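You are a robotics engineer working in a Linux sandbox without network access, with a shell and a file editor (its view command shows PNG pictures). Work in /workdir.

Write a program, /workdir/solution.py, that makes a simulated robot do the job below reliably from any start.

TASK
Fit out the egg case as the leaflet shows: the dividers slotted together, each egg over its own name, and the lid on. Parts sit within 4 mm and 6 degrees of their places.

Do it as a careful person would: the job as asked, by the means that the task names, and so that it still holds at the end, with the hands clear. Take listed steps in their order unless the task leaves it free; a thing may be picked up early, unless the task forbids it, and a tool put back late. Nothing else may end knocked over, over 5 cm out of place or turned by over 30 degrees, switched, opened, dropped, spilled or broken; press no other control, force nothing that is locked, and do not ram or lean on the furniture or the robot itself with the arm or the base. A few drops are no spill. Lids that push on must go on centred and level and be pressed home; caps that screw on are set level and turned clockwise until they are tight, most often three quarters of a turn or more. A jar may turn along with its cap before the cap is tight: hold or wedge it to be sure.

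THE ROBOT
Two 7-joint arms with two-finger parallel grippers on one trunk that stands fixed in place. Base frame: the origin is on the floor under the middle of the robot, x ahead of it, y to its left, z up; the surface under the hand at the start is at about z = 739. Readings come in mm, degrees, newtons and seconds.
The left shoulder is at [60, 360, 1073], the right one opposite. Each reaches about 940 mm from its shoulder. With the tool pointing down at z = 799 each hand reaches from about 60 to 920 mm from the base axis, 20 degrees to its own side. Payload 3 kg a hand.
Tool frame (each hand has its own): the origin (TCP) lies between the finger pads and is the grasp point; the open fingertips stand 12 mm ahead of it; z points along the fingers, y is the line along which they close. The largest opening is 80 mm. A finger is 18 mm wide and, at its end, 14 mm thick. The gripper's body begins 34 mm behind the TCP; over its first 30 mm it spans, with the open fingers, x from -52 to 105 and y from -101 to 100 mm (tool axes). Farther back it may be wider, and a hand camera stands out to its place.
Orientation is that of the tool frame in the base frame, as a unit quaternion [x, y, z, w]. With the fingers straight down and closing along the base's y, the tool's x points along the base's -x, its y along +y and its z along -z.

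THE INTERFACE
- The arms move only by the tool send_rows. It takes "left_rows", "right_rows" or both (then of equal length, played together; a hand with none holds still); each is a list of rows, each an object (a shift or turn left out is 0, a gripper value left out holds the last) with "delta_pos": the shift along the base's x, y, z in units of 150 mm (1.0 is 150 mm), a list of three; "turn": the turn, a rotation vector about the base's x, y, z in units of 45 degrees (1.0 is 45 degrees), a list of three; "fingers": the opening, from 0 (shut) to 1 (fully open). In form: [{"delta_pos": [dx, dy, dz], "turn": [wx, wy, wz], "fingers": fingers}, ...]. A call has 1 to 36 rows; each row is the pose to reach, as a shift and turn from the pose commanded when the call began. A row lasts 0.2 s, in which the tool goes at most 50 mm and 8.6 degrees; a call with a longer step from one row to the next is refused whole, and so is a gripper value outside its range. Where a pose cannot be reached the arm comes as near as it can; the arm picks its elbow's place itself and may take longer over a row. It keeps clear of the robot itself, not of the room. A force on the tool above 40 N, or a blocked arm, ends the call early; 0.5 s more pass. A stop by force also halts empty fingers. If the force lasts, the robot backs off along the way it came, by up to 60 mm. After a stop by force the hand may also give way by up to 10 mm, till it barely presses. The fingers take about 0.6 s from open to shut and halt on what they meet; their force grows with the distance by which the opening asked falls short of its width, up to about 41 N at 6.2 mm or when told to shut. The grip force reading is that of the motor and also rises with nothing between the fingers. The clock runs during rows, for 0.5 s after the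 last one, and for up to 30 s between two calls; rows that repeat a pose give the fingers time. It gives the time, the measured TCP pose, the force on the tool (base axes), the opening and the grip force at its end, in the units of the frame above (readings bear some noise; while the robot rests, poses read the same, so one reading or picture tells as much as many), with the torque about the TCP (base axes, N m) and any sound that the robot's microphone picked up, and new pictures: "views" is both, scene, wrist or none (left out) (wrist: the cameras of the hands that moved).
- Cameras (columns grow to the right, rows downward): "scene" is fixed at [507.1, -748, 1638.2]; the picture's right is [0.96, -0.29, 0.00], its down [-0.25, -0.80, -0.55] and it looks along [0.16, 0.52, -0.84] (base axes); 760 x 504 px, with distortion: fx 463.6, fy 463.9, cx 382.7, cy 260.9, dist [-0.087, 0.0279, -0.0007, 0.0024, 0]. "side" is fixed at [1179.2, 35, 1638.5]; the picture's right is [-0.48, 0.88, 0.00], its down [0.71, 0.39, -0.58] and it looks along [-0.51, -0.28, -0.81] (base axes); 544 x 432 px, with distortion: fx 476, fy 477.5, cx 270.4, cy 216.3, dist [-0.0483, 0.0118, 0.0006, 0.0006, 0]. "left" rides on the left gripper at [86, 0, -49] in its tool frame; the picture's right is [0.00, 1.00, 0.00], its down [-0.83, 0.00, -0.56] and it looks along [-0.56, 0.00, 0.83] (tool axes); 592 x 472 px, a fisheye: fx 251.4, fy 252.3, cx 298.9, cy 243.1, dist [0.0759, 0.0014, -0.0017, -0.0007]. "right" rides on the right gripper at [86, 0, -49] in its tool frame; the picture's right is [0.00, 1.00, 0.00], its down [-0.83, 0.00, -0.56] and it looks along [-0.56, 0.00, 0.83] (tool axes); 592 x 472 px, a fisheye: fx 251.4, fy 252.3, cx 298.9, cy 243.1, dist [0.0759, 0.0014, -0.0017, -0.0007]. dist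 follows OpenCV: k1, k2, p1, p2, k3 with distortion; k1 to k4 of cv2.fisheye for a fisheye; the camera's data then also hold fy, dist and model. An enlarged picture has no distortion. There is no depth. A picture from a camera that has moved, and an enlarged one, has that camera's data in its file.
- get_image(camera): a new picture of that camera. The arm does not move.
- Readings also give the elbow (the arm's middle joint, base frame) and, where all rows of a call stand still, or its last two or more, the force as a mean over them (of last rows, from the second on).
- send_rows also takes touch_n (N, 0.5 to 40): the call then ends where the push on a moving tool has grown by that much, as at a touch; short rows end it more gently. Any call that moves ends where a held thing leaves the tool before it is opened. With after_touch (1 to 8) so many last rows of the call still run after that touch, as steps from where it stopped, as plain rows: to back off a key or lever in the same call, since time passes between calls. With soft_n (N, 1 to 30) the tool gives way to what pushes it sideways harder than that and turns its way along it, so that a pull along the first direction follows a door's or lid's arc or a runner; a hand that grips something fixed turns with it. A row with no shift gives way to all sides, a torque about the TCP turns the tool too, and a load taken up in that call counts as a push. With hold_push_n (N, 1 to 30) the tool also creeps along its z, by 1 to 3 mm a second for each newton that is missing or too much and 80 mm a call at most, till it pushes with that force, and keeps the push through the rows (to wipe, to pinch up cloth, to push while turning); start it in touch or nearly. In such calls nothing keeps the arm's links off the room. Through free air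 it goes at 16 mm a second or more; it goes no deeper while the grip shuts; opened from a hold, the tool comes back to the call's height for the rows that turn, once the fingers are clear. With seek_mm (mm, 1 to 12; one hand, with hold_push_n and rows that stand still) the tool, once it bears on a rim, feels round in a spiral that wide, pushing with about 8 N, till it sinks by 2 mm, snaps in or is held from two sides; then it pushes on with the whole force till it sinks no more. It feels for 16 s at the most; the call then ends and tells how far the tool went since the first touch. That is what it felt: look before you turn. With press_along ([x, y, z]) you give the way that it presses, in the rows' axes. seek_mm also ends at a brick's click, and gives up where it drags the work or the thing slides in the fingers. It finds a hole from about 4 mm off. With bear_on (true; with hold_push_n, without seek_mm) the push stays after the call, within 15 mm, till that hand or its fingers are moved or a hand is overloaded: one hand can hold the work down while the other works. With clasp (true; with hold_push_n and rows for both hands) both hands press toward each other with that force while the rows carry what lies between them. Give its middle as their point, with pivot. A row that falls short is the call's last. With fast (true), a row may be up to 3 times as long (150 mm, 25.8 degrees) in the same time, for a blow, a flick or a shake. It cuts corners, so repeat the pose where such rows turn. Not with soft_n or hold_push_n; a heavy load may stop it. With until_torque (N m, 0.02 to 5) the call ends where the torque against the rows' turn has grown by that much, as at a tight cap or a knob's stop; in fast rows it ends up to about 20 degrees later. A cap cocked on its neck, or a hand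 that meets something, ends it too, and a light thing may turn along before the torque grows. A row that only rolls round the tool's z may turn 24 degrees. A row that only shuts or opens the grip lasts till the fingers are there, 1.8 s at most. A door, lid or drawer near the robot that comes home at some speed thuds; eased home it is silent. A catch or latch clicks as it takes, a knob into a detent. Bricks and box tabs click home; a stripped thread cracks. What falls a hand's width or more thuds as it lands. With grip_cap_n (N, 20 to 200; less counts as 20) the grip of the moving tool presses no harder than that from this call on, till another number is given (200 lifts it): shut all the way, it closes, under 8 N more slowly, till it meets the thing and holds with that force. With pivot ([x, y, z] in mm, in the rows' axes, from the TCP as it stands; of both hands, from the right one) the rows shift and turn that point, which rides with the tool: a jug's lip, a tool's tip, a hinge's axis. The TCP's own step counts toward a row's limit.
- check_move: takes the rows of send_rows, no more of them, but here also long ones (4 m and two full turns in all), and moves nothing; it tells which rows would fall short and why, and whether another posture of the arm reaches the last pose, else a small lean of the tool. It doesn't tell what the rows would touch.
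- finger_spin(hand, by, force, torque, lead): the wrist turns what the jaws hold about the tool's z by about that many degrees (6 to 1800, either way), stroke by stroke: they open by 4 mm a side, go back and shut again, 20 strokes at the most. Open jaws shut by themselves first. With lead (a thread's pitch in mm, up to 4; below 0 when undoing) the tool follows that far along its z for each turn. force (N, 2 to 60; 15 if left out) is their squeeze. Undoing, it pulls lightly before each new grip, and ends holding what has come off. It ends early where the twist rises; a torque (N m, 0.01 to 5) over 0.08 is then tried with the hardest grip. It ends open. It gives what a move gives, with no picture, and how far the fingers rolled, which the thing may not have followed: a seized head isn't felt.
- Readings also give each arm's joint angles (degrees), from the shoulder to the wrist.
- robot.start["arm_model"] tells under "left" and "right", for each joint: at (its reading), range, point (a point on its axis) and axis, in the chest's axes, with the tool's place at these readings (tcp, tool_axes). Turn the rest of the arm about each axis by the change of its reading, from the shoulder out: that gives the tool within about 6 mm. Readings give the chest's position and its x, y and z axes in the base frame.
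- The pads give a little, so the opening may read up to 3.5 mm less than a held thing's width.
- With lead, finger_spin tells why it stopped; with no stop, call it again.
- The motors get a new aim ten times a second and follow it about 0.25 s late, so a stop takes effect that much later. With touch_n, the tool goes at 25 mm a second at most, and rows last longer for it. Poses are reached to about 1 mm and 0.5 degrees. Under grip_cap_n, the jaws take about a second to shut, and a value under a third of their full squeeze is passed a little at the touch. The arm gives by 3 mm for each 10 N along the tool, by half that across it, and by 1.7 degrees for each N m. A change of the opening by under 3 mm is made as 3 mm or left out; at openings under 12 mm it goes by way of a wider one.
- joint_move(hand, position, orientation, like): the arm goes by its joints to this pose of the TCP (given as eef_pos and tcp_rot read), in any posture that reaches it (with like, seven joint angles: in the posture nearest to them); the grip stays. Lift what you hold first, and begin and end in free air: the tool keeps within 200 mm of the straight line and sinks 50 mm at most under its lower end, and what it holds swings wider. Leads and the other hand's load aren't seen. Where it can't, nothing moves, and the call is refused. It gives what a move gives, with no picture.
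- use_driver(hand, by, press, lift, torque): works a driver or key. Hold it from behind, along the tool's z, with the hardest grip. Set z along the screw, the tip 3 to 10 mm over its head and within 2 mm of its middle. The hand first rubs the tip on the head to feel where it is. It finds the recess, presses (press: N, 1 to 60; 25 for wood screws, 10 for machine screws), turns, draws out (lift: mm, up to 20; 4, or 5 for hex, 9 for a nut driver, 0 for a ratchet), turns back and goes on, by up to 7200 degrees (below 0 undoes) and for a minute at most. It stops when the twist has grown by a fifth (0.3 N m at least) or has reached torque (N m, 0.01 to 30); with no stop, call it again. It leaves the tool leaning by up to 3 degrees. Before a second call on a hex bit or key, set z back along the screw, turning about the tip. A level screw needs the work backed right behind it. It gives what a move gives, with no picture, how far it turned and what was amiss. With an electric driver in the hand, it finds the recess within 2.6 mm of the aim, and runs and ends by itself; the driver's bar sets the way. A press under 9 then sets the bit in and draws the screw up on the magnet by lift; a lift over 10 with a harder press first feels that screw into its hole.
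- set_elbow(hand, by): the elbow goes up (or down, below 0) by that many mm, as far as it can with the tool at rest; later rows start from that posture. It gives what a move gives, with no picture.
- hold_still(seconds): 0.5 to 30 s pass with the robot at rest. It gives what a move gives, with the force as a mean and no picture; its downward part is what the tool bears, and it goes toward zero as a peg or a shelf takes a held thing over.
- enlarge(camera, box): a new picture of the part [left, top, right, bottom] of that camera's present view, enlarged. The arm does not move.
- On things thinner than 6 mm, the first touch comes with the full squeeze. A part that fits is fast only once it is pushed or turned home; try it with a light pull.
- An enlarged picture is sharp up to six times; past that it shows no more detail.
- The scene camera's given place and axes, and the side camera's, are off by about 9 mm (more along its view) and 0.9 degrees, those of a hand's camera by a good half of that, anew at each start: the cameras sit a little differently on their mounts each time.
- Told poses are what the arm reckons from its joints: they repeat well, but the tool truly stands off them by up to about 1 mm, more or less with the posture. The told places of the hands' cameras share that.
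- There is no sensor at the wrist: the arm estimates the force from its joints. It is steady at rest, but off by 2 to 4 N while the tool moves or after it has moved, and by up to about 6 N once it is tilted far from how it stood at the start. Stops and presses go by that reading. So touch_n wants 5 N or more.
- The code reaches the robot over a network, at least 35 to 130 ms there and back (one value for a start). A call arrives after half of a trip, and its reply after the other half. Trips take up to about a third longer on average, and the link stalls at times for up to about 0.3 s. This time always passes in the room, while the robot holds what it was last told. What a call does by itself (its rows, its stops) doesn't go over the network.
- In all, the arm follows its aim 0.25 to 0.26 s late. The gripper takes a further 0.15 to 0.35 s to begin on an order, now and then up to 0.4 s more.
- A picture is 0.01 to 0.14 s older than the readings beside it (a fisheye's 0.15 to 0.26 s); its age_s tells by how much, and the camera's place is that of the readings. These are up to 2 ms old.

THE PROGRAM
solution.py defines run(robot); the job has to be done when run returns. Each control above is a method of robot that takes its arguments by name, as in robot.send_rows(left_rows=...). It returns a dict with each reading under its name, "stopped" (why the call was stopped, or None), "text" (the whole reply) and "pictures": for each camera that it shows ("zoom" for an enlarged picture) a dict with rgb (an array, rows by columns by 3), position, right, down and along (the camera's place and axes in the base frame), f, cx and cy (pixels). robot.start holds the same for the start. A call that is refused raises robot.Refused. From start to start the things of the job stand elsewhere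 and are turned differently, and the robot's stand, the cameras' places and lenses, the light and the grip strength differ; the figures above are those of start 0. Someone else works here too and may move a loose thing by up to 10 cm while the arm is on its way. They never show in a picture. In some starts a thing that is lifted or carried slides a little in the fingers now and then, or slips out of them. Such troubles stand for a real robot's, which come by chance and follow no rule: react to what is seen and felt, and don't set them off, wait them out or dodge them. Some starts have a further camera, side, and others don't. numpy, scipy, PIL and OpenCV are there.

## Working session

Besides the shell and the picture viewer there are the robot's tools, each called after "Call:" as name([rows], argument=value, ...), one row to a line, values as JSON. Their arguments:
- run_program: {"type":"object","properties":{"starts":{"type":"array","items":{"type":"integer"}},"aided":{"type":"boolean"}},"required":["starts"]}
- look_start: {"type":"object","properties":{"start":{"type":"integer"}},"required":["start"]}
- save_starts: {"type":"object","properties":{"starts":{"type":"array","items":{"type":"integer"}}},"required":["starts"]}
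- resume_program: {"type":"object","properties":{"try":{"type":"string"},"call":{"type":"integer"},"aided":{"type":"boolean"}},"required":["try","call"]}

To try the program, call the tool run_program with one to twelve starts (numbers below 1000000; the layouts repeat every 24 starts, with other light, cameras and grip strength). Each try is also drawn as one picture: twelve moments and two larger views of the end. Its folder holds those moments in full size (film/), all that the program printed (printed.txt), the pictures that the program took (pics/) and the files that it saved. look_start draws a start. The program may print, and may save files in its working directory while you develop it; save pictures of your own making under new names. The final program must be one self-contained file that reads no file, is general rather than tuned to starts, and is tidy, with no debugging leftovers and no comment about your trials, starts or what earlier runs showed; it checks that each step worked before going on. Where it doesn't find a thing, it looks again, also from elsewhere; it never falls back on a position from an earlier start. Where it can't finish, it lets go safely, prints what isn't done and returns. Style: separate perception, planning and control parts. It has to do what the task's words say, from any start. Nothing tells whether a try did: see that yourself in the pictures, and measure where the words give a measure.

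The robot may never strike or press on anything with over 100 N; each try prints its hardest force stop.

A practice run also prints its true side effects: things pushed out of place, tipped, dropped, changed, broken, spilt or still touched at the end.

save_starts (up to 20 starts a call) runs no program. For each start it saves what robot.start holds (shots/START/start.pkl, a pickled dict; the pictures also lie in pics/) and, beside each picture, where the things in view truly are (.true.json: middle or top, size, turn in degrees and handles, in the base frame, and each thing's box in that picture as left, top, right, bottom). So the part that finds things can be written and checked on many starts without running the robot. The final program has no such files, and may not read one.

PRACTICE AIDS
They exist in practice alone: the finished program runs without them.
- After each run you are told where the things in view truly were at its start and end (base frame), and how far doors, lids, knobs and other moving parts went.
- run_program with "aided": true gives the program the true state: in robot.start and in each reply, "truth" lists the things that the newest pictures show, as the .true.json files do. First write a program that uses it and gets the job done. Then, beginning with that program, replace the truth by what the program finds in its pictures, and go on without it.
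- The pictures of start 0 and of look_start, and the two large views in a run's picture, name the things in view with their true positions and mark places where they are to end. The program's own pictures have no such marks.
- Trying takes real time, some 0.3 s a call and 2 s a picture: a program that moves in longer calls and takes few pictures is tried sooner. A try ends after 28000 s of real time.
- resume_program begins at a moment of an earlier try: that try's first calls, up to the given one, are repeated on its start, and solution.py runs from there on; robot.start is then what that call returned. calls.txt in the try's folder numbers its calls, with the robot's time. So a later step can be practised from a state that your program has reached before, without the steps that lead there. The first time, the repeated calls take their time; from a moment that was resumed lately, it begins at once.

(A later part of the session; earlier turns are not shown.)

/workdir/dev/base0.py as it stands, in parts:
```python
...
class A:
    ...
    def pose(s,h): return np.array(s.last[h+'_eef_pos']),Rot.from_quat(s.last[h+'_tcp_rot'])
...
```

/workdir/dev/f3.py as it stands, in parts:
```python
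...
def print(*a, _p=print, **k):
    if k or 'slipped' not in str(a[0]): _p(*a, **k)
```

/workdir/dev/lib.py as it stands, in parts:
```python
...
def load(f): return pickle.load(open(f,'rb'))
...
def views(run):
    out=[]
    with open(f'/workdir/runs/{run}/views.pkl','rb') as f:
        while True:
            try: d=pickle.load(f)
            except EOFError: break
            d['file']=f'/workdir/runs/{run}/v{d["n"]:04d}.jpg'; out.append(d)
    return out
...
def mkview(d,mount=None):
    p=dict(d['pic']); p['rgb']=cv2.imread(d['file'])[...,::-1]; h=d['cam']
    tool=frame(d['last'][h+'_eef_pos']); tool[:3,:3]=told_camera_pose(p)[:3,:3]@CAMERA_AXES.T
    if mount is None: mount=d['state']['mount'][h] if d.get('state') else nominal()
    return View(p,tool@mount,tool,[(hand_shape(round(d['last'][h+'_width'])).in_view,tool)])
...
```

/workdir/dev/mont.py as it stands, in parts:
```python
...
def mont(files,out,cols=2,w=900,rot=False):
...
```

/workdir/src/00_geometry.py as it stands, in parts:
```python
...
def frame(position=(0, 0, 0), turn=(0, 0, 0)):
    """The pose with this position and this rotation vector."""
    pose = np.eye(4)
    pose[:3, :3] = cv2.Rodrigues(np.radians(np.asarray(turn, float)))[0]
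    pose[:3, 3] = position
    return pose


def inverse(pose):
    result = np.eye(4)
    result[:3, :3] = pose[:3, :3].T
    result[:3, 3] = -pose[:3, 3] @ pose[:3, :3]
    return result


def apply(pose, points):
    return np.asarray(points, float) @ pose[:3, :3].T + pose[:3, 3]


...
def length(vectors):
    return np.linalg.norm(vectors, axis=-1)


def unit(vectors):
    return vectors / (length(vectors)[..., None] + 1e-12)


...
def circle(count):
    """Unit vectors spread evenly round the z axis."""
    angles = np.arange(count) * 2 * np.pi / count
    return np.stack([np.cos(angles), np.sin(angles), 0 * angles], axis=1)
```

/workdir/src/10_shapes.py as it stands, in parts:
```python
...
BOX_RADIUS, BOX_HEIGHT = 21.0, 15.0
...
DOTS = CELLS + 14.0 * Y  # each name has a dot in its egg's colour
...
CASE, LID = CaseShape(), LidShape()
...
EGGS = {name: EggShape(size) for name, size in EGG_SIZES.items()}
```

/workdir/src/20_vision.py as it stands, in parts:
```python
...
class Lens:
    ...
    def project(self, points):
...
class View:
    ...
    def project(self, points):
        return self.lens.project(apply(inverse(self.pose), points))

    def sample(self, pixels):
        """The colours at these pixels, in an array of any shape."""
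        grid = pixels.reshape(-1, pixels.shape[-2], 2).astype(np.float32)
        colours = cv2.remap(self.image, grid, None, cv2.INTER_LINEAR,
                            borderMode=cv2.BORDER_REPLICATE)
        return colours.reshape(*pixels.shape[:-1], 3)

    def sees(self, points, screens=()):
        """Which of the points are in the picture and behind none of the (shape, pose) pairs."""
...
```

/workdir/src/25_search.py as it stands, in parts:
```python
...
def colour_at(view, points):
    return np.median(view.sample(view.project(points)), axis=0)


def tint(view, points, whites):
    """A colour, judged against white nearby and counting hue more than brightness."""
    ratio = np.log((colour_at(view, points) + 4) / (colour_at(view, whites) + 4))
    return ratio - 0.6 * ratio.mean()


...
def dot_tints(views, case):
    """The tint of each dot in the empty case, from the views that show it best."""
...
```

```bash
cd /workdir && sed -n 1,64p runs/024_start120/log.txt | cut -c1-150 | grep -v "^#[0-9]* [0-9]"; grep -n "EGGS" -A14 src/10_shapes.py | head -60; cat dev/mont.py
```

```text
   off [-0.2  0.3 -0.6] [0.   0.11 0.  ]
   off [ 0.4  0.4 -0.2] [-0.   -0.11  0.11]
#3 get_image {'camera': 'left'}
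#4 get_image {'camera': 'right'}
   off [-0.2 -0.6 -0.2] [-0.11 -0.11 -0.  ]
   off [0.16 0.31 0.04] [-0.13 -0.22  0.07]
#7 enlarge {'camera': 'left', 'box': [304, 167, 506, 389]}
   off [0.16 0.31 0.14] [-0.05 -0.1  -0.27]
#9 enlarge {'camera': 'left', 'box': [189, 185, 466, 378]}
   off [ 0.49 -0.02  0.24] [-0.22 -0.24  0.16]
#11 enlarge {'camera': 'left', 'box': [130, 189, 400, 387]}
   off [-0.6 -0.1 -0.2] [0.   0.23 0.  ]
#14 enlarge {'camera': 'left', 'box': [121, 280, 476, 398]}
mount left [-3.29  2.   10.98  0.15  0.34  0.12] [ 762.33 -199.94  744.78   -0.     -0.   -118.09] 0.9111379547016494
   off [-0.56  0.07  0.22] [-0.08 -0.08 -0.03]
#16 enlarge {'camera': 'right', 'box': [196, 142, 440, 383]}
   off [ 0.24  0.23 -0.18] [-0.06  0.22 -0.07]
#18 enlarge {'camera': 'right', 'box': [89, 31, 447, 323]}
   off [-0.38 -0.1   0.12] [-0.11  0.03  0.  ]
#20 enlarge {'camera': 'right', 'box': [147, 208, 448, 354]}
   off [ 0.  -0.2  0.2] [0.23 0.   0.11]
#23 enlarge {'camera': 'right', 'box': [121, 280, 476, 398]}
mount right [-1.17  0.32 -1.34 -0.39 -0.75 -0.55] [ 763.5  -198.44  745.94   -0.     -0.   -117.98] 0.8618577223416889
   off [-0.6 -0.4 -0. ] [0.   0.23 0.  ]
   off [0.6 0.3 0.1] [ 0.11  0.   -0.11]
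#26 get_image {'camera': 'left'}
#27 get_image {'camera': 'right'}
#28 enlarge {'camera': 'right', 'box': [230, 146, 431, 310]}
inspect case [-0.    0.05  1.1   0.    0.   -0.  ] 0.85
#29 enlarge {'camera': 'right', 'box': [79, 152, 239, 275]}
inspect lid [-1.21  1.57  0.85  0.    0.    0.78] 0.8
#30 enlarge {'camera': 'right', 'box': [45, 99, 189, 191]}
inspect long divider [ 2.7  -0.2  -1.01  0.    0.    0.45] 0.73
#31 enlarge {'camera': 'left', 'box': [189, 156, 254, 222]}
   egg? [ 692.75  152.43  745.36   -0.     -0.   -116.21] 0.63 [-0.31  0.12  0.17]
#32 enlarge {'camera': 'left', 'box': [193, 233, 250, 292]}
   egg? [809.56 131.44 745.36   0.     0.   -83.57] 0.8 [-0.06 -0.06 -0.01]
#33 enlarge {'camera': 'right', 'box': [407, 196, 461, 254]}
   egg? [759.28 -30.83 745.36   0.     0.   -73.91] 0.49 [-0.32  0.01  0.24]
#34 enlarge {'camera': 'left', 'box': [128, 157, 189, 221]}
   egg? [690.7   59.05 745.36   0.     0.   -74.13] 0.48 [ 0.25  0.15 -0.07]
#35 enlarge {'camera': 'right', 'box': [410, 137, 471, 202]}
   egg? [668.2  -49.4  745.36  -0.    -0.   -94.22] 0.49 [0.17 0.15 0.02]
#36 enlarge {'camera': 'left', 'box': [141, 224, 194, 283]}
   egg? [793.79  44.58 745.36   0.     0.   -72.85] 0.49 [-0.16  0.04 -0.09]
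#37 enlarge {'camera': 'left', 'box': [158, 266, 210, 320]}
   egg? [ 872.46   52.19  745.36   -0.     -0.   -108.77] 0.63 [ 0.2  -0.23 -0.49]
#38 enlarge {'camera': 'right', 'box': [387, 249, 438, 303]}
   egg? [ 860.88  -43.24  745.36   -0.     -0.   -112.96] 0.63 [0.12 0.12 0.14]
300:EGGS = {name: EggShape(size) for name, size in EGG_SIZES.items()}
301-
import sys,cv2,numpy as np
def mont(files,out,cols=2,w=900,rot=False):
    ims=[]
    for f in files:
        im=cv2.imread(f) if isinstance(f,str) else f
        if rot: im=im[::-1,::-1]
        im=cv2.resize(im,(w,int(w*im.shape[0]/im.shape[1])),interpolation=cv2.INTER_CUBIC)
        ims.append(im)
    h=max(i.shape[0] for i in ims); rows=(len(ims)+cols-1)//cols
    W=np.zeros((rows*h,cols*w,3),np.uint8)
    for k,i in enumerate(ims): W[k//cols*h:k//cols*h+i.shape[0],k%cols*w:k%cols*w+w]=i
    cv2.imwrite(out,W)
if __name__=='__main__':
    mont(sys.argv[5:],sys.argv[1],int(sys.argv[2]),int(sys.argv[3]),sys.argv[4]=='1')
```

```bash
cd /workdir/dev && R=../runs/024_start120; python3 mont.py ../pics/a.png 3 520 0 $R/v0007.jpg $R/v0009.jpg $R/v0011.jpg $R/v0016.jpg $R/v0018.jpg $R/v0020.jpg; python3 mont.py ../pics/b.png 4 300 0 $R/v003[1-8].jpg; grep -n "EGG_SIZES" -B1 -A8 ../src/10_shapes.py | head -30; grep -n "DOTS" -A3 ../src/10_shapes.py
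```

```text
17-# Half lengths of the eggs in the leaflet's order: back row, then front row.
18:EGG_SIZES = {"thrush": 13.5, "dove": 15.5, "plover": 20.0, "rook": 19.0,
19-             "kestrel": 18.5, "grebe": 18.0, "nightjar": 16.0, "starling": 15.0}
20-CELLS = np.array([(column * CELL_PITCH, row * CELL_PITCH, CASE_FLOOR)
21-                  for row in (0.5, -0.5) for column in (-1.5, -0.5, 0.5, 1.5)])
22-DOTS = CELLS + 14.0 * Y  # each name has a dot in its egg's colour
23-
24-DARKER, EITHER, BRIGHTER = -1, 0, 1  # how the picture looks beyond an edge
25-
26-
--
299-SHORT_DIVIDER = DividerShape(49.0, (0,), slots_up=False)
300:EGGS = {name: EggShape(size) for name, size in EGG_SIZES.items()}
301-
22:DOTS = CELLS + 14.0 * Y  # each name has a dot in its egg's colour
23-
24-DARKER, EITHER, BRIGHTER = -1, 0, 1  # how the picture looks beyond an edge
25-
--
151:                                  *(ring(dot, 4.9, 10) for dot in DOTS)],
152-                         [rectangle(out_x - 0.2, out_y - 0.2, CASE_RIM - 0.3)])
153-
154-    def edges(self, eye):
```

View /workdir/pics/a.png

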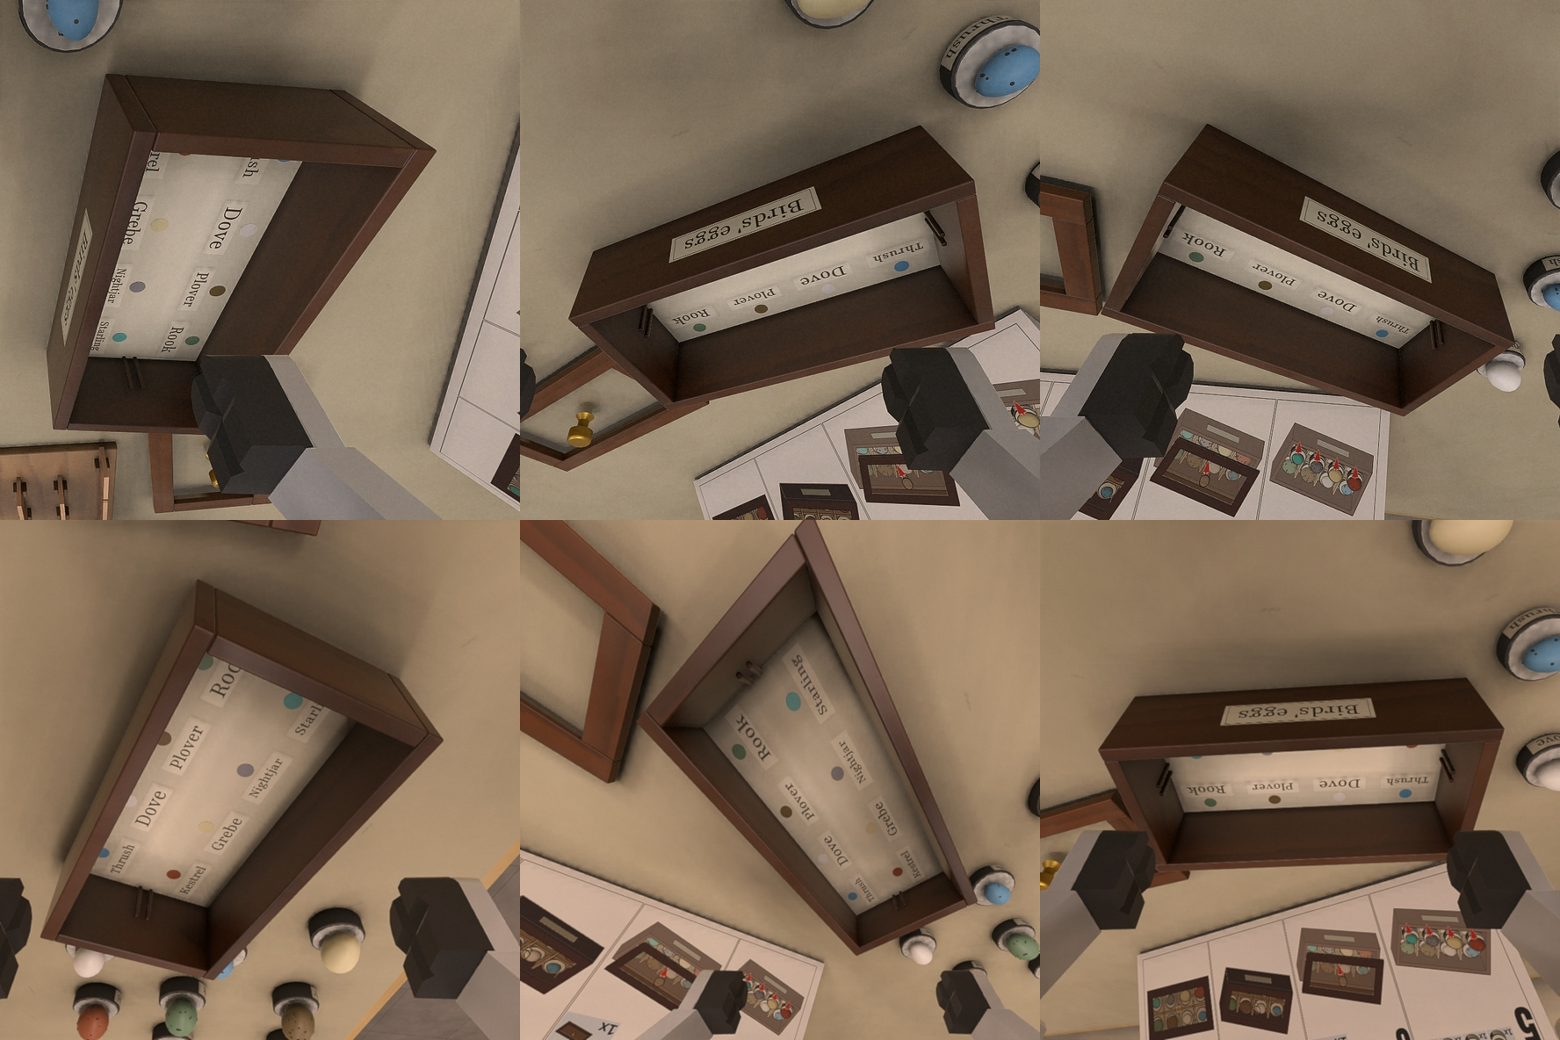

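View /workdir/pics/b.png

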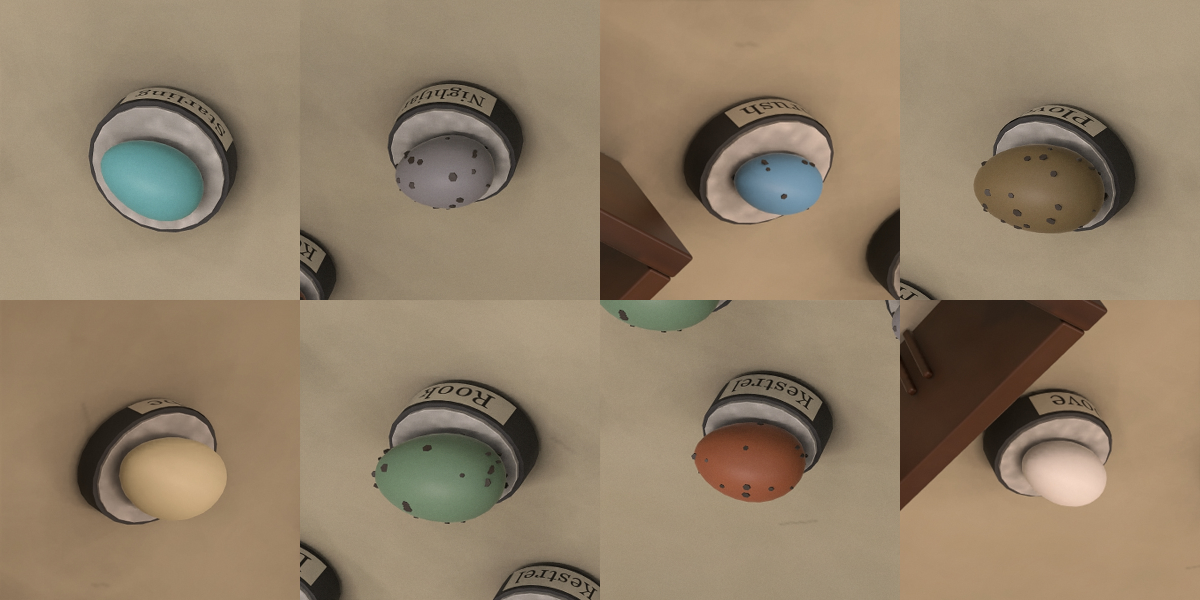

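```bash
cd /workdir && sed -n 1,110p src/20_vision.py; cat dev/lib.py; sed -n 128,175p src/10_shapes.py
```

```text
# =============================================================================
# Perception: pictures, and fitting shapes to their edges
# =============================================================================

# The told axes of a hand's camera in the tool frame, as columns.
CAMERA_AXES = Rotation.from_matrix(
    [[0, -0.827, -0.5622], [1, 0, 0], [0, -0.5622, 0.827]]).as_matrix()


def told_camera_pose(picture):
    pose = frame(picture["position"])
    axes = np.column_stack([picture["right"], picture["down"], picture["along"]])
    pose[:3, :3] = Rotation.from_matrix(axes).as_matrix()
    return pose


class Lens:
    """Maps points in a camera's axes to the pixels of one of its pictures."""

    def __init__(self, picture):
        self.focal = np.array([picture["f"], picture.get("fy", picture["f"])], float)
        self.centre = np.array([picture["cx"], picture["cy"]], float)
        self.model, self.dist = picture.get("model"), picture.get("dist")
        self.size = np.array(picture["rgb"].shape[1::-1])

    def project(self, points):
        across, depth = points[..., :2], points[..., 2:]
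        if self.model == "fisheye":
            radius = length(across)[..., None] + 1e-9
            angle = np.arctan2(radius, depth)
            flat = across / radius * angle * np.polyval([*self.dist[::-1], 1], angle ** 2)
        else:
            flat = across / np.maximum(depth, 1e-3)
            if self.model == "radial":
                k1, k2, p1, p2 = self.dist[:4]
                square = np.minimum(np.sum(flat ** 2, axis=-1, keepdims=True), 4.0)
                skew = np.array([p2, p1])
                flat = (flat * (1 + k1 * square + k2 * square ** 2 + 2 * (flat @ skew)[..., None])
                        + square * skew)
        return flat * self.focal + self.centre

    def shows(self, points, border=3):
        pixels = self.project(points)
        inside = np.all((pixels > border) & (pixels < self.size - 1 - border), axis=-1)
        return inside & (unit(points)[..., 2] > 0.45)

    def box_round(self, points):
        """The part of the picture to enlarge so as to see the points, but not its very rim."""
        flat = points[:, :2] / np.maximum(points[:, 2:], 1.0)
        limit = np.array([1.4, 1.12])
        low = np.clip(flat.min(axis=0) - 0.04, -limit, limit - 0.3)
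        high = np.clip(flat.max(axis=0) + 0.04, low + 0.1, limit)
        pixels = np.clip(self.project(block(*zip(low, high), (1,))), 0, self.size - 1)
        return [int(value) for value in (*pixels.min(axis=0), *pixels.max(axis=0))]


class View:
    """A picture, the pose of its camera and what of the robot stands in the way."""

    def __init__(self, picture, pose, tool=None, screens=()):
        self.image = picture["rgb"].astype(np.float32)
        self.lens = Lens(picture)
        self.pose, self.tool, self.screens = pose, tool, list(screens)

    def project(self, points):
        return self.lens.project(apply(inverse(self.pose), points))

    def sample(self, pixels):
        """The colours at these pixels, in an array of any shape."""
        grid = pixels.reshape(-1, pixels.shape[-2], 2).astype(np.float32)
        colours = cv2.remap(self.image, grid, None, cv2.INTER_LINEAR,
                            borderMode=cv2.BORDER_REPLICATE)
        return colours.reshape(*pixels.shape[:-1], 3)

    def sees(self, points, screens=()):
        """Which of the points are in the picture and behind none of the (shape, pose) pairs."""
        seen = self.lens.shows(apply(inverse(self.pose), points))
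        for shape, pose in [*self.screens, *screens]:
            back = inverse(pose)
            seen[seen] = ~shape.hides(apply(back, self.pose[:3, 3]), apply(back, points[seen]), 1.0)
        return seen


class EdgeScan:
    """How strongly a picture changes across the expected edges of one shape.

    `place` maps the parameters being fitted to the shape's pose in the camera's
    axes. Each edge piece gets a profile of STEPS steps to either side of it.
    """
    STEPS = 32

    def __init__(self, view, edges, place, values, spread):
        pose = place(values)
        points = edges[:, :3]

        def pixels_of(at, shift=0.0):
            return view.lens.project(apply(at, points + shift))

        pixels = pixels_of(pose)
        along = pixels_of(pose, edges[:, 3:6]) - pixels
        normals = unit(along)[:, ::-1] * (1, -1)
        outward = np.sum((pixels_of(pose, 0.3 * edges[:, 6:9]) - pixels) * normals, axis=1)
        normals *= np.where(outward < 0, -1, 1)[:, None]
        slopes = np.column_stack([
            np.sum((pixels_of(place(values + 0.01 * axis)) - pixels) * normals, axis=1) / 0.01
            for axis in np.eye(len(values))])
        step = np.maximum(0.3, 2.2 * length(slopes * spread) / self.STEPS)
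        offsets = np.arange(-self.STEPS, self.STEPS + 1) * step[:, None]
        strip = pixels[:, None] + offsets[..., None] * normals[:, None]
import glob,pickle,sys
for _f in sorted(glob.glob('/workdir/src/[0-8]*.py')): exec(compile(open(_f).read(),_f,'exec'))
def dbg(*a): pass
np.set_printoptions(precision=2,suppress=True,linewidth=200)
from mont import mont
def load(f): return pickle.load(open(f,'rb'))
def p6(T): return np.r_[T[:3,3],turn_of(T)]
def draw(view,items,screens=(),im=None):
    if im is None: im=np.ascontiguousarray(view.image[...,::-1].astype(np.uint8))
    for shape,pose in items:
        e=shape.edges(apply(inverse(pose),view.pose[:3,3])); P=apply(pose,e[:,:3])
        if not isinstance(shape,HandShape): P=P[view.sees(P,screens)]
        for u in view.project(P): cv2.circle(im,tuple(int(round(v*16)) for v in u),16,(0,255,0),-1,cv2.LINE_AA,4)
    return im
TOLD={'left':(85.65,.5,-48.4),'right':(84.7,1,-47.7)}
def told_mount(h):
    M=frame(TOLD[h]); M[:3,:3]=CAMERA_AXES; return M
def hview(d,mount=None,h=None):
    h=h or d['cam']; M=told_mount(h); tool=told_camera_pose(d['pic'])@inverse(M)
    w=d['last'][h+'_width']
    return View(d['pic'],tool@(M if mount is None else mount),tool,[(hand_shape(round(w)).in_view,tool)])
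def views(run):
    out=[]
    with open(f'/workdir/runs/{run}/views.pkl','rb') as f:
        while True:
            try: d=pickle.load(f)
            except EOFError: break
            d['file']=f'/workdir/runs/{run}/v{d["n"]:04d}.jpg'; out.append(d)
    return out
def nominal():
    M=frame((86,0,-49)); M[:3,:3]=CAMERA_AXES; return M
def mkview(d,mount=None):
    p=dict(d['pic']); p['rgb']=cv2.imread(d['file'])[...,::-1]; h=d['cam']
    tool=frame(d['last'][h+'_eef_pos']); tool[:3,:3]=told_camera_pose(p)[:3,:3]@CAMERA_AXES.T
    if mount is None: mount=d['state']['mount'][h] if d.get('state') else nominal()
    return View(p,tool@mount,tool,[(hand_shape(round(d['last'][h+'_width'])).in_view,tool)])
def tpose(t): return frame((*t['centre'][:2],t['foot_top_z'][0]),t['yaw']*Z)
            sides = {pair for triangle in ConvexHull(solid).simplices
                     for pair in itertools.combinations(sorted(triangle), 2)}
            dense = np.vstack([np.linspace(solid[a], solid[b],
                                           int(length(solid[a] - solid[b]) / spacing) + 2)
                               for a, b in sides])
            kept = np.unique(np.rint(dense / spacing), axis=0, return_index=True)[1]
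            points += [solid, dense[kept]]
        return np.vstack(points)

    def edges(self, eye):
        return self.fixed_edges[~self.hides(eye, self.fixed_edges[:, :3], -0.45)]


class CaseShape(Shape):
    def __init__(self):
        (out_x, out_y), (in_x, in_y) = CASE_OUT, CASE_IN
        solids = [block((-out_x, out_x), (-out_y, out_y), (0, CASE_FLOOR))]
        for sign in (-1, 1):
            solids += [block((sign * in_x, sign * out_x), (-out_y, out_y), (0, CASE_RIM)),
                       block((-out_x, out_x), (sign * in_y, sign * out_y), (0, CASE_RIM))]
        super().__init__(solids, [rectangle(in_x, in_y, CASE_FLOOR, DARKER),
                                  rectangle(in_x + 0.2, in_y + 0.2, CASE_RIM - 0.2),
                                  rectangle(out_x - 0.2, out_y - 0.2, 0.3, BRIGHTER),
                                  *(ring(dot, 4.9, 10) for dot in DOTS)],
                         [rectangle(out_x - 0.2, out_y - 0.2, CASE_RIM - 0.3)])

    def edges(self, eye):
        return np.vstack([super().edges(eye), against_table(self.rim, eye)])


def against_table(top_edges, eye):
    """Top edges of a dark thing: where the side below is turned away, the table shows."""
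    edges = top_edges.copy()
    edges[np.sum((eye - edges[:, :3]) * edges[:, 6:9], axis=1) < 0, 9] = BRIGHTER
    return edges


class DividerShape(Shape):
    """A board with slots to half its height, open at the top or at the bottom."""

    def __init__(self, half_length, slots, slots_up):
        self.half_length = half_length
        half, top = DIVIDER_THICKNESS / 2, DIVIDER_HEIGHT
        mouth, back = (top, 0.0) if slots_up else (0.0, top)
        opens = Z if slots_up else -Z
        cuts = [-half_length, *(x + side for x in slots for side in (-2.5, 2.5)), half_length]
        bars = [(-half_length, half_length, back, -opens)]
        bars += [(low, high, mouth, opens) for low, high in zip(cuts[::2], cuts[1::2])]
```

```bash
cd /workdir/dev && cat > t40.py <<'E'
exec(open('lib.py').read())
run=sys.argv[1]
V=views(run)
st=[d for d in V if d['state']['dots'] is not None][0]['state']
cal=[d for d in V if d['state']['dots'] is None and d['box']]
cal=cal[-8:]; cal=cal[:3]+cal[4:7]
case=st['things']['case'][0]
vs=[mkview(d,st['mount'][d['cam']]) for d in cal]
ims=[]
for v in vs:
    im=np.ascontiguousarray(v.image[...,::-1].astype(np.uint8))
    for dot in DOTS:
        spot, paper = apply(case, dot + 2 * circle(8)), apply(case, dot + 8 * circle(16))
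        for P,c in ((spot,(0,0,255)),(paper,(0,255,0))):
            for u in v.project(P[v.sees(P,[(CASE,case)])]): cv2.circle(im,tuple(int(round(x*16)) for x in u),16,c,-1,cv2.LINE_AA,4)
    ims.append(im)
for dot in DOTS:
    spot, paper = apply(case, dot + 2 * circle(8)), apply(case, dot + 8 * circle(16))
    print([ (round(v.sees(paper,[(CASE,case)]).mean(),2), tint(v,spot,paper)) for v in vs])
mont(ims,'../pics/a.png',3,520)
print(dot_tints(vs,case))
E
python3 t40.py 024_start120 | sed 's/np.float64//g; s/array//g'; grep -n "def fit_mount" -A45 ../src/20_vision.py; grep -n "def look" -A22 ../src/60_arm.py
```

```text
[((0.0), ([-0.  ,  0.02,  0.02], dtype=float32)), ((0.0), ([-0.55, -0.09,  0.21], dtype=float32)), ((0.0), ([-0.45, -0.09,  0.19], dtype=float32)), ((0.0), ([-0.48, -0.11,  0.2 ], dtype=float32)), ((0.0), ([-0.52, -0.11,  0.21], dtype=float32)), ((0.0), ([-0.57, -0.12,  0.22], dtype=float32))]
[((0.0), ([0.  , 0.01, 0.08], dtype=float32)), ((0.0), ([-0.  ,  0.01,  0.07], dtype=float32)), ((0.0), ([-0.  ,  0.01,  0.07], dtype=float32)), ((0.0), ([0.01, 0.01, 0.09], dtype=float32)), ((0.0), ([0.  , 0.01, 0.09], dtype=float32)), ((0.0), ([0.  , 0.01, 0.09], dtype=float32))]
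[((0.0), ([-0.12, -0.27, -0.6 ], dtype=float32)), ((0.0), ([-0.12, -0.27, -0.67], dtype=float32)), ((0.0), ([-0.1 , -0.26, -0.65], dtype=float32)), ((0.0), ([-0.12, -0.23, -0.38], dtype=float32)), ((0.0), ([-0.13, -0.26, -0.54], dtype=float32)), ((0.0), ([-0.11, -0.27, -0.64], dtype=float32))]
[((0.0), ([-0.35, -0.09, -0.22], dtype=float32)), ((0.0), ([-0.36, -0.1 , -0.23], dtype=float32)), ((0.0), ([-0.35, -0.1 , -0.26], dtype=float32)), ((0.0), ([-0.14,  0.2 ,  0.21], dtype=float32)), ((0.0), ([-0.28, -0.08, -0.15], dtype=float32)), ((0.0), ([-0.37, -0.09, -0.22], dtype=float32))]
[((0.0), ([0.01, 0.01, 0.01], dtype=float32)), ((0.0), ([0.04, 0.04, 0.05], dtype=float32)), ((0.0), ([ 0.06, -0.  , -0.02], dtype=float32)), ((0.0), ([ 0.14, -0.41, -0.67], dtype=float32)), ((0.0), ([ 0.11, -0.42, -0.65], dtype=float32)), ((0.0), ([-0.01, -0.04, -0.1 ], dtype=float32))]
[((0.0), ([ 0.03,  0.01, -0.12], dtype=float32)), ((0.0), ([0.04, 0.01, 0.03], dtype=float32)), ((0.0), ([ 0.02, -0.  ,  0.01], dtype=float32)), ((0.0), ([ 0.03,  0.02, -0.11], dtype=float32)), ((0.0), ([ 0.03, -0.02, -0.12], dtype=float32)), ((0.0), ([-0.05, -0.09, -0.18], dtype=float32))]
[((0.0), ([-0.21, -0.19, -0.08], dtype=float32)), ((0.0), ([0., 0., 0.], dtype=float32)), ((0.0), ([ 0.04,  0.02, -0.  ], dtype=float32)), ((0.0), ([-0.19, -0.16, -0.04], dtype=float32)), ((0.0), ([-0.21, -0.19, -0.06], dtype=float32)), ((0.0), ([-0.03, -0.09, -0.18], dtype=float32))]
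[((0.0), ([-0.56,  0.02,  0.11], dtype=float32)), ((0.0), ([0.03, 0.01, 0.01], dtype=float32)), ((0.0), ([ 0.02, -0.01,  0.02], dtype=float32)), ((0.0), ([-0.42,  0.02,  0.12], dtype=float32)), ((0.0), ([-0.41,  0.01,  0.12], dtype=float32)), ((0.0), ([-0.04, -0.07, -0.18], dtype=float32))]
[[-0.5  -0.1   0.2 ]
 [ 0.    0.01  0.08]
 [-0.12 -0.26 -0.62]
 [-0.35 -0.09 -0.22]
 [ 0.05 -0.02 -0.06]
 [ 0.03  0.   -0.11]
 [-0.11 -0.13 -0.05]
 [-0.22  0.01  0.06]]
211:def fit_mount(mount, finger_view, opening, case_views, case):
212-    """Where a hand's camera truly sits in the tool frame, and where the empty case stands.
213-
214-    The pads tie the camera to the tool; the case, seen from several poses of the
215-    hand, gives its direction.
216-    """
217-    pads = hand_shape(opening).fixed_edges
218-
219-    def mount_at(values):
220-        return frame(values[:3], values[3:6]) @ mount
221-
222-    def case_at(values):
223-        return case @ frame(values[6:9], values[9] * Z)
224-
225-    def fit_pads(shift):
226-        offset = np.r_[CAMERA_AXES @ shift, 0, 0, 0]
227-        sighting = (finger_view, pads, lambda at: inverse(mount_at(at + offset)))
228-        values, quality = fit_edges(lambda _: [sighting], (4, 4, 4, 0.4, 0.1, 0.4))
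229-        return values + offset, quality
230-
231-    def all_seen(values):
232-        yield finger_view, np.tile(pads, (6, 1)), lambda at: inverse(mount_at(at))  # few but exact
233-        for view in case_views:
234-            view.pose = view.tool @ mount_at(values)
235-            edges = CASE.edges(apply(inverse(case_at(values)), view.pose[:3, 3]))
236-            yield (view, edges[view.sees(apply(case_at(values), edges[:, :3]))],
237-                   lambda at, tool=view.tool: inverse(tool @ mount_at(at)) @ case_at(at))
238-
239-    shifts = block((-4, 4), (-4, 4), range(-24, 25, 8))  # the doubt is greatest along the view
240-    values, pad_quality = max(map(fit_pads, shifts), key=lambda fit: fit[1])
241-    mount = mount_at(values)
242-    case_views[0].pose = case_views[0].tool @ mount
243-    case, quality = fit_pose(CASE, case, case_views[:1], (8, 8, 8, 0, 0, 3))
244-    for doubt in (1.5, 0.8, 0.4):
245-        values, quality = fit_edges(all_seen, doubt * np.repeat((0.4, 0.6, 2, 0.6), (3, 3, 3, 1)))
246-        mount, case = mount_at(values), case_at(values)
247-    return mount, case, min(quality, pad_quality)
145:    def look(self, points=None):
146-        """A view from the hand's camera, enlarged round the points if there are any."""
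147-        if points is None:
148-            picture = self.robot.get_image(camera=self.side)["pictures"][self.side]
149-            self.lens = Lens(picture)
150-        else:
151-            box = self.lens.box_round(apply(inverse(self.pose @ self.mount), points))
152-            picture = self.robot.enlarge(camera=self.side, box=box)["pictures"]["zoom"]
153-        # The camera's axes are told more finely than the tool's.
154-        self.pose[:3, :3] = told_camera_pose(picture)[:3, :3] @ CAMERA_AXES.T
155-        tool = self.pose.copy()
156-        return View(picture, tool @ self.mount, tool,
157-                    [(hand_shape(round(self.opening)).in_view, tool)])
```

```bash
cd /workdir/dev && ls ../runs | awk -F_ '{print $1}' | uniq -c | tr '\n' ' '; grep -n "class EggShape" -A42 ../src/10_shapes.py; sed -n 1,17p ../src/10_shapes.py
```

```text
      1 003       1 004       1 005       1 006      12 007       1 008       1 009       2 010       2 011      10 012       1 013       6 014       2 015      12 016       2 017       2 018       2 019       4 020       2 021       8 022      10 023      10 024 189:class EggShape(Shape):
190-    """An egg fixed on cotton in a round black box that has a label in front."""
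191-
192-    def __init__(self, half_length):
193-        self.half_length, self.half_width = half_length, 0.74 * half_length
194-        self.centre = (12.0 + 0.92 * self.half_width) * Z
195-        self.shell = self.ovoid(31, 40)
196-        self.box = drum(BOX_RADIUS - 0.2, 1.0, BOX_HEIGHT - 0.6, 48)
197-        self.egg_alone = Shape([self.ovoid(9, 12)])
198-        self.box_alone = Shape([drum(BOX_RADIUS, 0, BOX_HEIGHT)])
199-        super().__init__([self.ovoid(7, 8), *self.box_alone.solids])
200-        self.cotton = ring(15.3 * Z, 19.4, 48, DARKER)
201-        self.from_above = np.vstack([self.cotton[::2], ring(0 * Z, BOX_RADIUS, 24, BRIGHTER),
202-                                     ring(BOX_HEIGHT * Z, BOX_RADIUS + 1, 24, BRIGHTER)])
203-        self.sketch = self.from_above
204-        sine, cosine = np.sin(np.radians(50.4)), np.cos(np.radians(50.4))
205-        self.label = np.vstack([
206-            line((s * 21.2 * sine, -21.2 * cosine, 3), (s * 21.2 * sine, -21.2 * cosine, 12),
207-                 (s * cosine, sine, 0), DARKER, 1.0) for s in (-1, 1)])
208-
209-    def ovoid(self, rings, count):
210-        along = np.linspace(0, np.pi, rings)[:, None]
211-        girth = self.half_width * np.sin(along) * (1 - 0.11 * np.cos(along))
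212-        around = circle(count)
213-        points = np.broadcast_arrays(self.half_length * np.cos(along),
214-                                     girth * around[:, 0], girth * around[:, 1])
215-        return np.stack(points, axis=-1).reshape(-1, 3) + self.centre
216-
217-    def edges(self, eye):
218-        radial = unit(self.label[:, :3] * (1, 1, 0))
219-        facing = np.sum(unit(eye - self.label[:, :3]) * radial, axis=1) > 0.15
220-        below = [outline(self.box, eye, 48, BRIGHTER), self.label[facing]]
221-        if unit(eye - BOX_HEIGHT * Z)[2] > 0.15:
222-            below.append(self.cotton)
223-        below = np.vstack(below)
224-        shell = outline(self.shell, eye, 56)
225-        return np.vstack([shell[shell[:, 2] > BOX_HEIGHT + 1],
226-                          below[~self.egg_alone.hides(eye, below[:, :3], 1.0)]])
227-
228-
229-class LidShape(Shape):
230-    def __init__(self):
231-        out_x, out_y = CASE_OUT
# =============================================================================
# Shapes. A thing's origin is the middle of its foot; x is its long way and,
# for the case and the eggs, -y is the side from which the names are read.
# =============================================================================

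CASE_OUT, CASE_IN = (111.0, 59.0), (102.0, 50.0)  # half sizes
CASE_FLOOR, CASE_RIM = 8.0, 56.0
CELL_PITCH = 52.0
DIVIDER_HEIGHT, DIVIDER_THICKNESS = 24.0, 4.0
RACK_TOP = 8.0
RACK_SLOTS = (60.0, 20.0, -20.0, -60.0)  # the long divider's first
BOX_RADIUS, BOX_HEIGHT = 21.0, 15.0
LID_LIP, LID_TOP, LID_GLASS, LID_BAR = 7.0, 15.0, 11.5, 20.0
KNOB_RADIUS, KNOB_FOOT, KNOB_TOP = 11.0, 24.0, 34.0
FINGERTIP = 12.0

# Half lengths of the eggs in the leaflet's order: back row, then front row.
```

```bash
cd /workdir/dev && cat > t41.py <<'E'
# dataset of calibration views and egg sightings
exec(open('lib.py').read())
import re,os
out={}
for r in sorted(os.listdir('../runs')):
    if not os.path.exists(f'../runs/{r}/views.pkl') or int(r[:3])<7: continue
    V=views(r); by={d['n']:d for d in V}
    try: st=[d for d in V if d['state'].get('dots') is not None][0]
    except Exception as e: continue
    cal=[d for d in V if d['n']<st['n'] and d['box']]
    if len(cal)<8: continue
    cal=cal[-8:]; cal=cal[:3]+cal[4:7]
    truth={}
    for d in V[:60]:
        for t in d['truth'] or ():
            if 'boxed' in t['name']: truth.setdefault(t['name'].split()[1],t)
    L=open(f'../runs/{r}/log.txt').read().split('\n'); S=[]; groups=[]
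    for i,l in enumerate(L):
        if l.startswith('== '): break
        if 'egg?' in l:
            n=int(L[i-1].split()[0][1:]); nums=[float(x) for x in re.findall(r'-?\d+\.?\d*',l)]
            if nums[6]>0.35:
                name=min(truth,key=lambda k:length(np.array(truth[k]['centre'][:2])-nums[:2]))
                S.append((by[n],frame(nums[:3],nums[3:6]),name if length(np.array(truth[name]['centre'][:2])-nums[:2])<12 else None))
        if l.startswith('egg ') and S: groups.append(S); S=[]
    out[r]=dict(cal=cal,st=st['state'],groups=groups)
    print(r,[len(g) for g in groups],[sum(s[2] is None for s in g) for g in groups],end='; ')
pickle.dump(out,open('eggset.pkl','wb'))
E
python3 t41.py
```

```text
011_start0 [6, 6, 8] [0, 0, 0]; 011_start5 [8] [0]; 012_start0 [7, 6, 8] [0, 0, 0]; 012_start1 [8] [0]; 012_start19 [8] [0]; 012_start2 [8] [0]; 012_start3 [8] [0]; 012_start4 [8] [0]; 012_start6 [8] [0]; 012_start7 [8] [0]; 012_start8 [8] [0]; 012_start9 [8] [0]; 014_start1 [8] [0]; 014_start16 [8, 7, 8] [0, 0, 0]; 014_start19 [8] [0]; 014_start22 [8] [0]; 014_start6 [8] [0]; 014_start8 [8] [0]; 015_start6 [8] [0]; 015_start8 [8] [0]; 016_start10 [8] [0]; 016_start11 [8] [0]; 016_start13 [8] [0]; 016_start14 [8] [0]; 016_start15 [8] [0]; 016_start16 [8, 7, 8] [0, 0, 0]; 016_start17 [8] [0]; 016_start18 [8] [0]; 016_start20 [8] [0]; 016_start21 [8] [0]; 016_start22 [8] [0]; 017_start12 [8] [0]; 017_start18 [8] [0]; 018_start13 [8] [0]; 018_start14 [8] [0]; 019_start12 [8] [0]; 019_start18 [8] [0]; 020_start16 [8, 7, 8] [0, 0, 0]; 020_start18 [8] [0]; 020_start2 [8] [0]; 020_start20 [8] [0]; 021_start16 [8, 7, 8] [0, 0, 0]; 021_start20 [8] [0]; 022_start100 [8] [0]; 022_start101 [8] [0]; 022_start102 [8] [0]; 022_start103 [8] [0]; 022_start96 [8, 6] [0, 0]; 022_start97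 [8] [0]; 022_start98 [8] [0]; 022_start99 [8] [0]; 023_start104 [8] [0]; 023_start105 [8] [0]; 023_start106 [8] [0]; 023_start107 [8] [0]; 023_start108 [8] [0]; 023_start109 [8] [0]; 023_start110 [8] [0]; 023_start111 [8] [0]; 023_start112 [8] [0]; 023_start113 [8] [0]; 024_start112 [8] [0]; 024_start114 [8] [0]; 024_start115 [8] [0]; 024_start116 [8] [0]; 024_start117 [8] [0]; 024_start118 [8] [0]; 024_start119 [8] [0]; 024_start120 [8, 7, 8, 7, 7, 8, 7, 7, 8] [0, 0, 0, 0, 0, 0, 0, 0, 0]; 024_start121 [8] [0]; 024_start124 [8] [0]; 
```

```bash
cd /workdir/dev && cat > t42.py <<'E'
exec(open('lib.py').read())
D=load('eggset.pkl'); names=list(EGGS)
def ratio(c,w):
    r=np.log((c+4)/(w+4)); return r-0.6*r.mean()
def egg_new(view,pose,share=0.3,side=0.0,radii=(16,18)):
    eye = apply(inverse(pose), view.pose[:3, 3])
    near = circle(48)[circle(48) @ unit(eye * (1, 1, 0)) > side]
    crown = 25 * Z + np.vstack([circle(12) * radius for radius in (2, 4, 6)])
    c=colour_at(view,apply(pose,crown))
    w=view.sample(view.project(apply(pose,BOX_HEIGHT*Z+np.vstack([r*near for r in radii]))))
    w=w[w.min(axis=1)>=np.quantile(w.min(axis=1),1-share)]
    return ratio(c,np.median(w,axis=0))
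def dots_new(views,case):
    out=[];sh=[]
    for dot in DOTS:
        spot, paper = apply(case, dot + 2 * circle(8)), apply(case, dot + 8 * circle(16))
        shown = np.array([view.sees(paper + 1.5*Z, [(CASE, case)]).mean() for view in views])
        out.append(np.median([tint(view, spot, paper) for view in itertools.compress(views, shown == shown.max())], axis=0)); sh.append((shown.max(),(shown==1).sum()))
    return np.array(out),np.array(sh)
methods=dict(old=egg_tint,a=egg_new,b=lambda v,p:egg_new(v,p,0.15),c=lambda v,p:egg_new(v,p,0.15,-2),d=lambda v,p:egg_new(v,p,0.3,0.35))
T={m:{n:[] for n in names} for m in methods}; DT=[]; DO=[]; G={m:[] for m in methods}
for r,d in D.items():
    st=d['st']; vs=[mkview(c,st['mount'][c['cam']]) for c in d['cal']]
    dn,sh=dots_new(vs,st['things']['case'][0]); DT.append(dn); DO.append(st['dots'])
    if sh[:,1].min()<2: print(r,sh.T)
    for g in d['groups']:
        vv=[(mkview(v),p,n) for v,p,n in g]
        for m,f in methods.items():
            t=np.array([f(v,p) for v,p,n in vv]); idx=[names.index(n) for v,p,n in vv]
            for x,(v,p,n) in zip(t,vv): T[m][n].append(x)
            G[m].append((r,dn,t,idx))
for nm,A in (('old',DO),('new',DT)):
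    A=np.array(A); print('dots',nm,'max dev',length(A-np.median(A,0)).max(0),'rms',np.sqrt((length(A-np.median(A,0))**2).mean(0)))
print(np.median(DT,0))
for m in methods:
    dev=[length(np.array(T[m][n])-np.median(T[m][n],0)) for n in names]
    print(m,'max',np.array([x.max() for x in dev]),'rms',np.array([np.sqrt((x**2).mean()) for x in dev]))
    M=[]
    for r,dn,t,idx in G[m]:
        c=length(dn[:,None]-dn.mean(0)-t+t.mean(0)); base=c[idx,range(len(idx))].sum(); alt=[]
        for k,i in enumerate(idx):
            c2=c.copy(); c2[i,k]=9; a,b=linear_sum_assignment(c2); alt.append(c2[a,b].sum()-base)
        M.append((round(min(alt),2),r,len(idx),names[idx[int(np.argmin(alt))]]))
    print('   ',[(float(a),*b) for a,*b in sorted(M)[:6]])
print(np.array([np.median(T['a'][n],0) for n in names])-np.median(DT,0))
E
python3 t42.py
```

```text
014_start22 [[1. 1. 1. 1. 1. 1. 1. 1.]
 [5. 6. 6. 3. 2. 3. 2. 1.]]
016_start22 [[1. 1. 1. 1. 1. 1. 1. 1.]
 [5. 6. 6. 3. 2. 3. 2. 1.]]
024_start118 [[1. 1. 1. 1. 1. 1. 1. 1.]
 [4. 6. 6. 5. 2. 3. 3. 1.]]
dots old max dev [0.3  0.04 0.3  0.1  0.64 0.09 0.13 0.38] rms [0.11 0.01 0.09 0.04 0.26 0.03 0.05 0.17]
dots new max dev [0.28 0.05 0.3  0.12 0.68 0.07 0.07 0.29] rms [0.11 0.01 0.1  0.05 0.2  0.03 0.02 0.1 ]
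[[-0.66 -0.04  0.25]
 [-0.01  0.01  0.1 ]
 [-0.07 -0.28 -0.65]
 [-0.37 -0.05 -0.27]
 [ 0.18 -0.49 -0.6 ]
 [ 0.04  0.01 -0.14]
 [-0.21 -0.18 -0.04]
 [-0.62  0.08  0.09]]
old max [0.17 0.18 0.42 0.28 0.35 0.24 0.1  0.2 ] rms [0.08 0.05 0.15 0.09 0.12 0.08 0.03 0.08]
    [(-0.27000001072883606, '024_start119', 8, 'plover'), (-0.2199999988079071, '020_start16', 8, 'plover'), (-0.1899999976158142, '024_start120', 7, 'grebe'), (-0.1899999976158142, '024_start120', 7, 'plover'), (-0.17000000178813934, '014_start16', 8, 'plover'), (-0.17000000178813934, '024_start120', 7, 'grebe')]
a max [0.18 0.16 0.21 0.28 0.36 0.11 0.06 0.19] rms [0.08 0.04 0.07 0.08 0.12 0.04 0.03 0.08]
    [(0.05000000074505806, '024_start117', 8, 'starling'), (0.05999999865889549, '014_start8', 8, 'thrush'), (0.07000000029802322, '012_start8', 8, 'thrush'), (0.07000000029802322, '015_start8', 8, 'thrush'), (0.07000000029802322, '019_start12', 8, 'thrush'), (0.09000000357627869, '012_start4', 8, 'starling')]
b max [0.18 0.15 0.23 0.29 0.36 0.1  0.06 0.21] rms [0.08 0.04 0.07 0.08 0.12 0.04 0.03 0.08]
    [(0.05000000074505806, '024_start117', 8, 'starling'), (0.05999999865889549, '012_start8', 8, 'thrush'), (0.05999999865889549, '014_start8', 8, 'thrush'), (0.07000000029802322, '015_start8', 8, 'thrush'), (0.07999999821186066, '019_start12', 8, 'thrush'), (0.09000000357627869, '012_start4', 8, 'starling')]
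c max [0.18 0.06 0.21 0.28 0.36 0.2  0.06 0.19] rms [0.08 0.02 0.07 0.08 0.12 0.1  0.02 0.08]
    [(-0.029999999329447746, '014_start16', 8, 'grebe'), (-0.029999999329447746, '016_start15', 8, 'grebe'), (-0.029999999329447746, '016_start22', 8, 'grebe'), (-0.029999999329447746, '020_start16', 8, 'grebe'), (-0.029999999329447746, '024_start117', 8, 'grebe'), (-0.029999999329447746, '024_start120', 8, 'grebe')]
d max [0.18 0.16 0.23 0.29 0.37 0.1  0.06 0.18] rms [0.08 0.04 0.07 0.08 0.12 0.04 0.03 0.08]
    [(0.05000000074505806, '024_start117', 8, 'starling'), (0.05999999865889549, '014_start8', 8, 'thrush'), (0.07000000029802322, '012_start8', 8, 'thrush'), (0.07000000029802322, '015_start8', 8, 'thrush'), (0.07000000029802322, '019_start12', 8, 'thrush'), (0.09000000357627869, '012_start4', 8, 'starling')]
[[ 0.19  0.08 -0.03]
 [ 0.09  0.08  0.02]
 [ 0.14  0.17  0.3 ]
 [ 0.2   0.14  0.12]
 [ 0.08  0.18  0.19]
 [ 0.12  0.11  0.09]
 [ 0.12  0.1   0.03]
 [ 0.18  0.08  0.04]]
```

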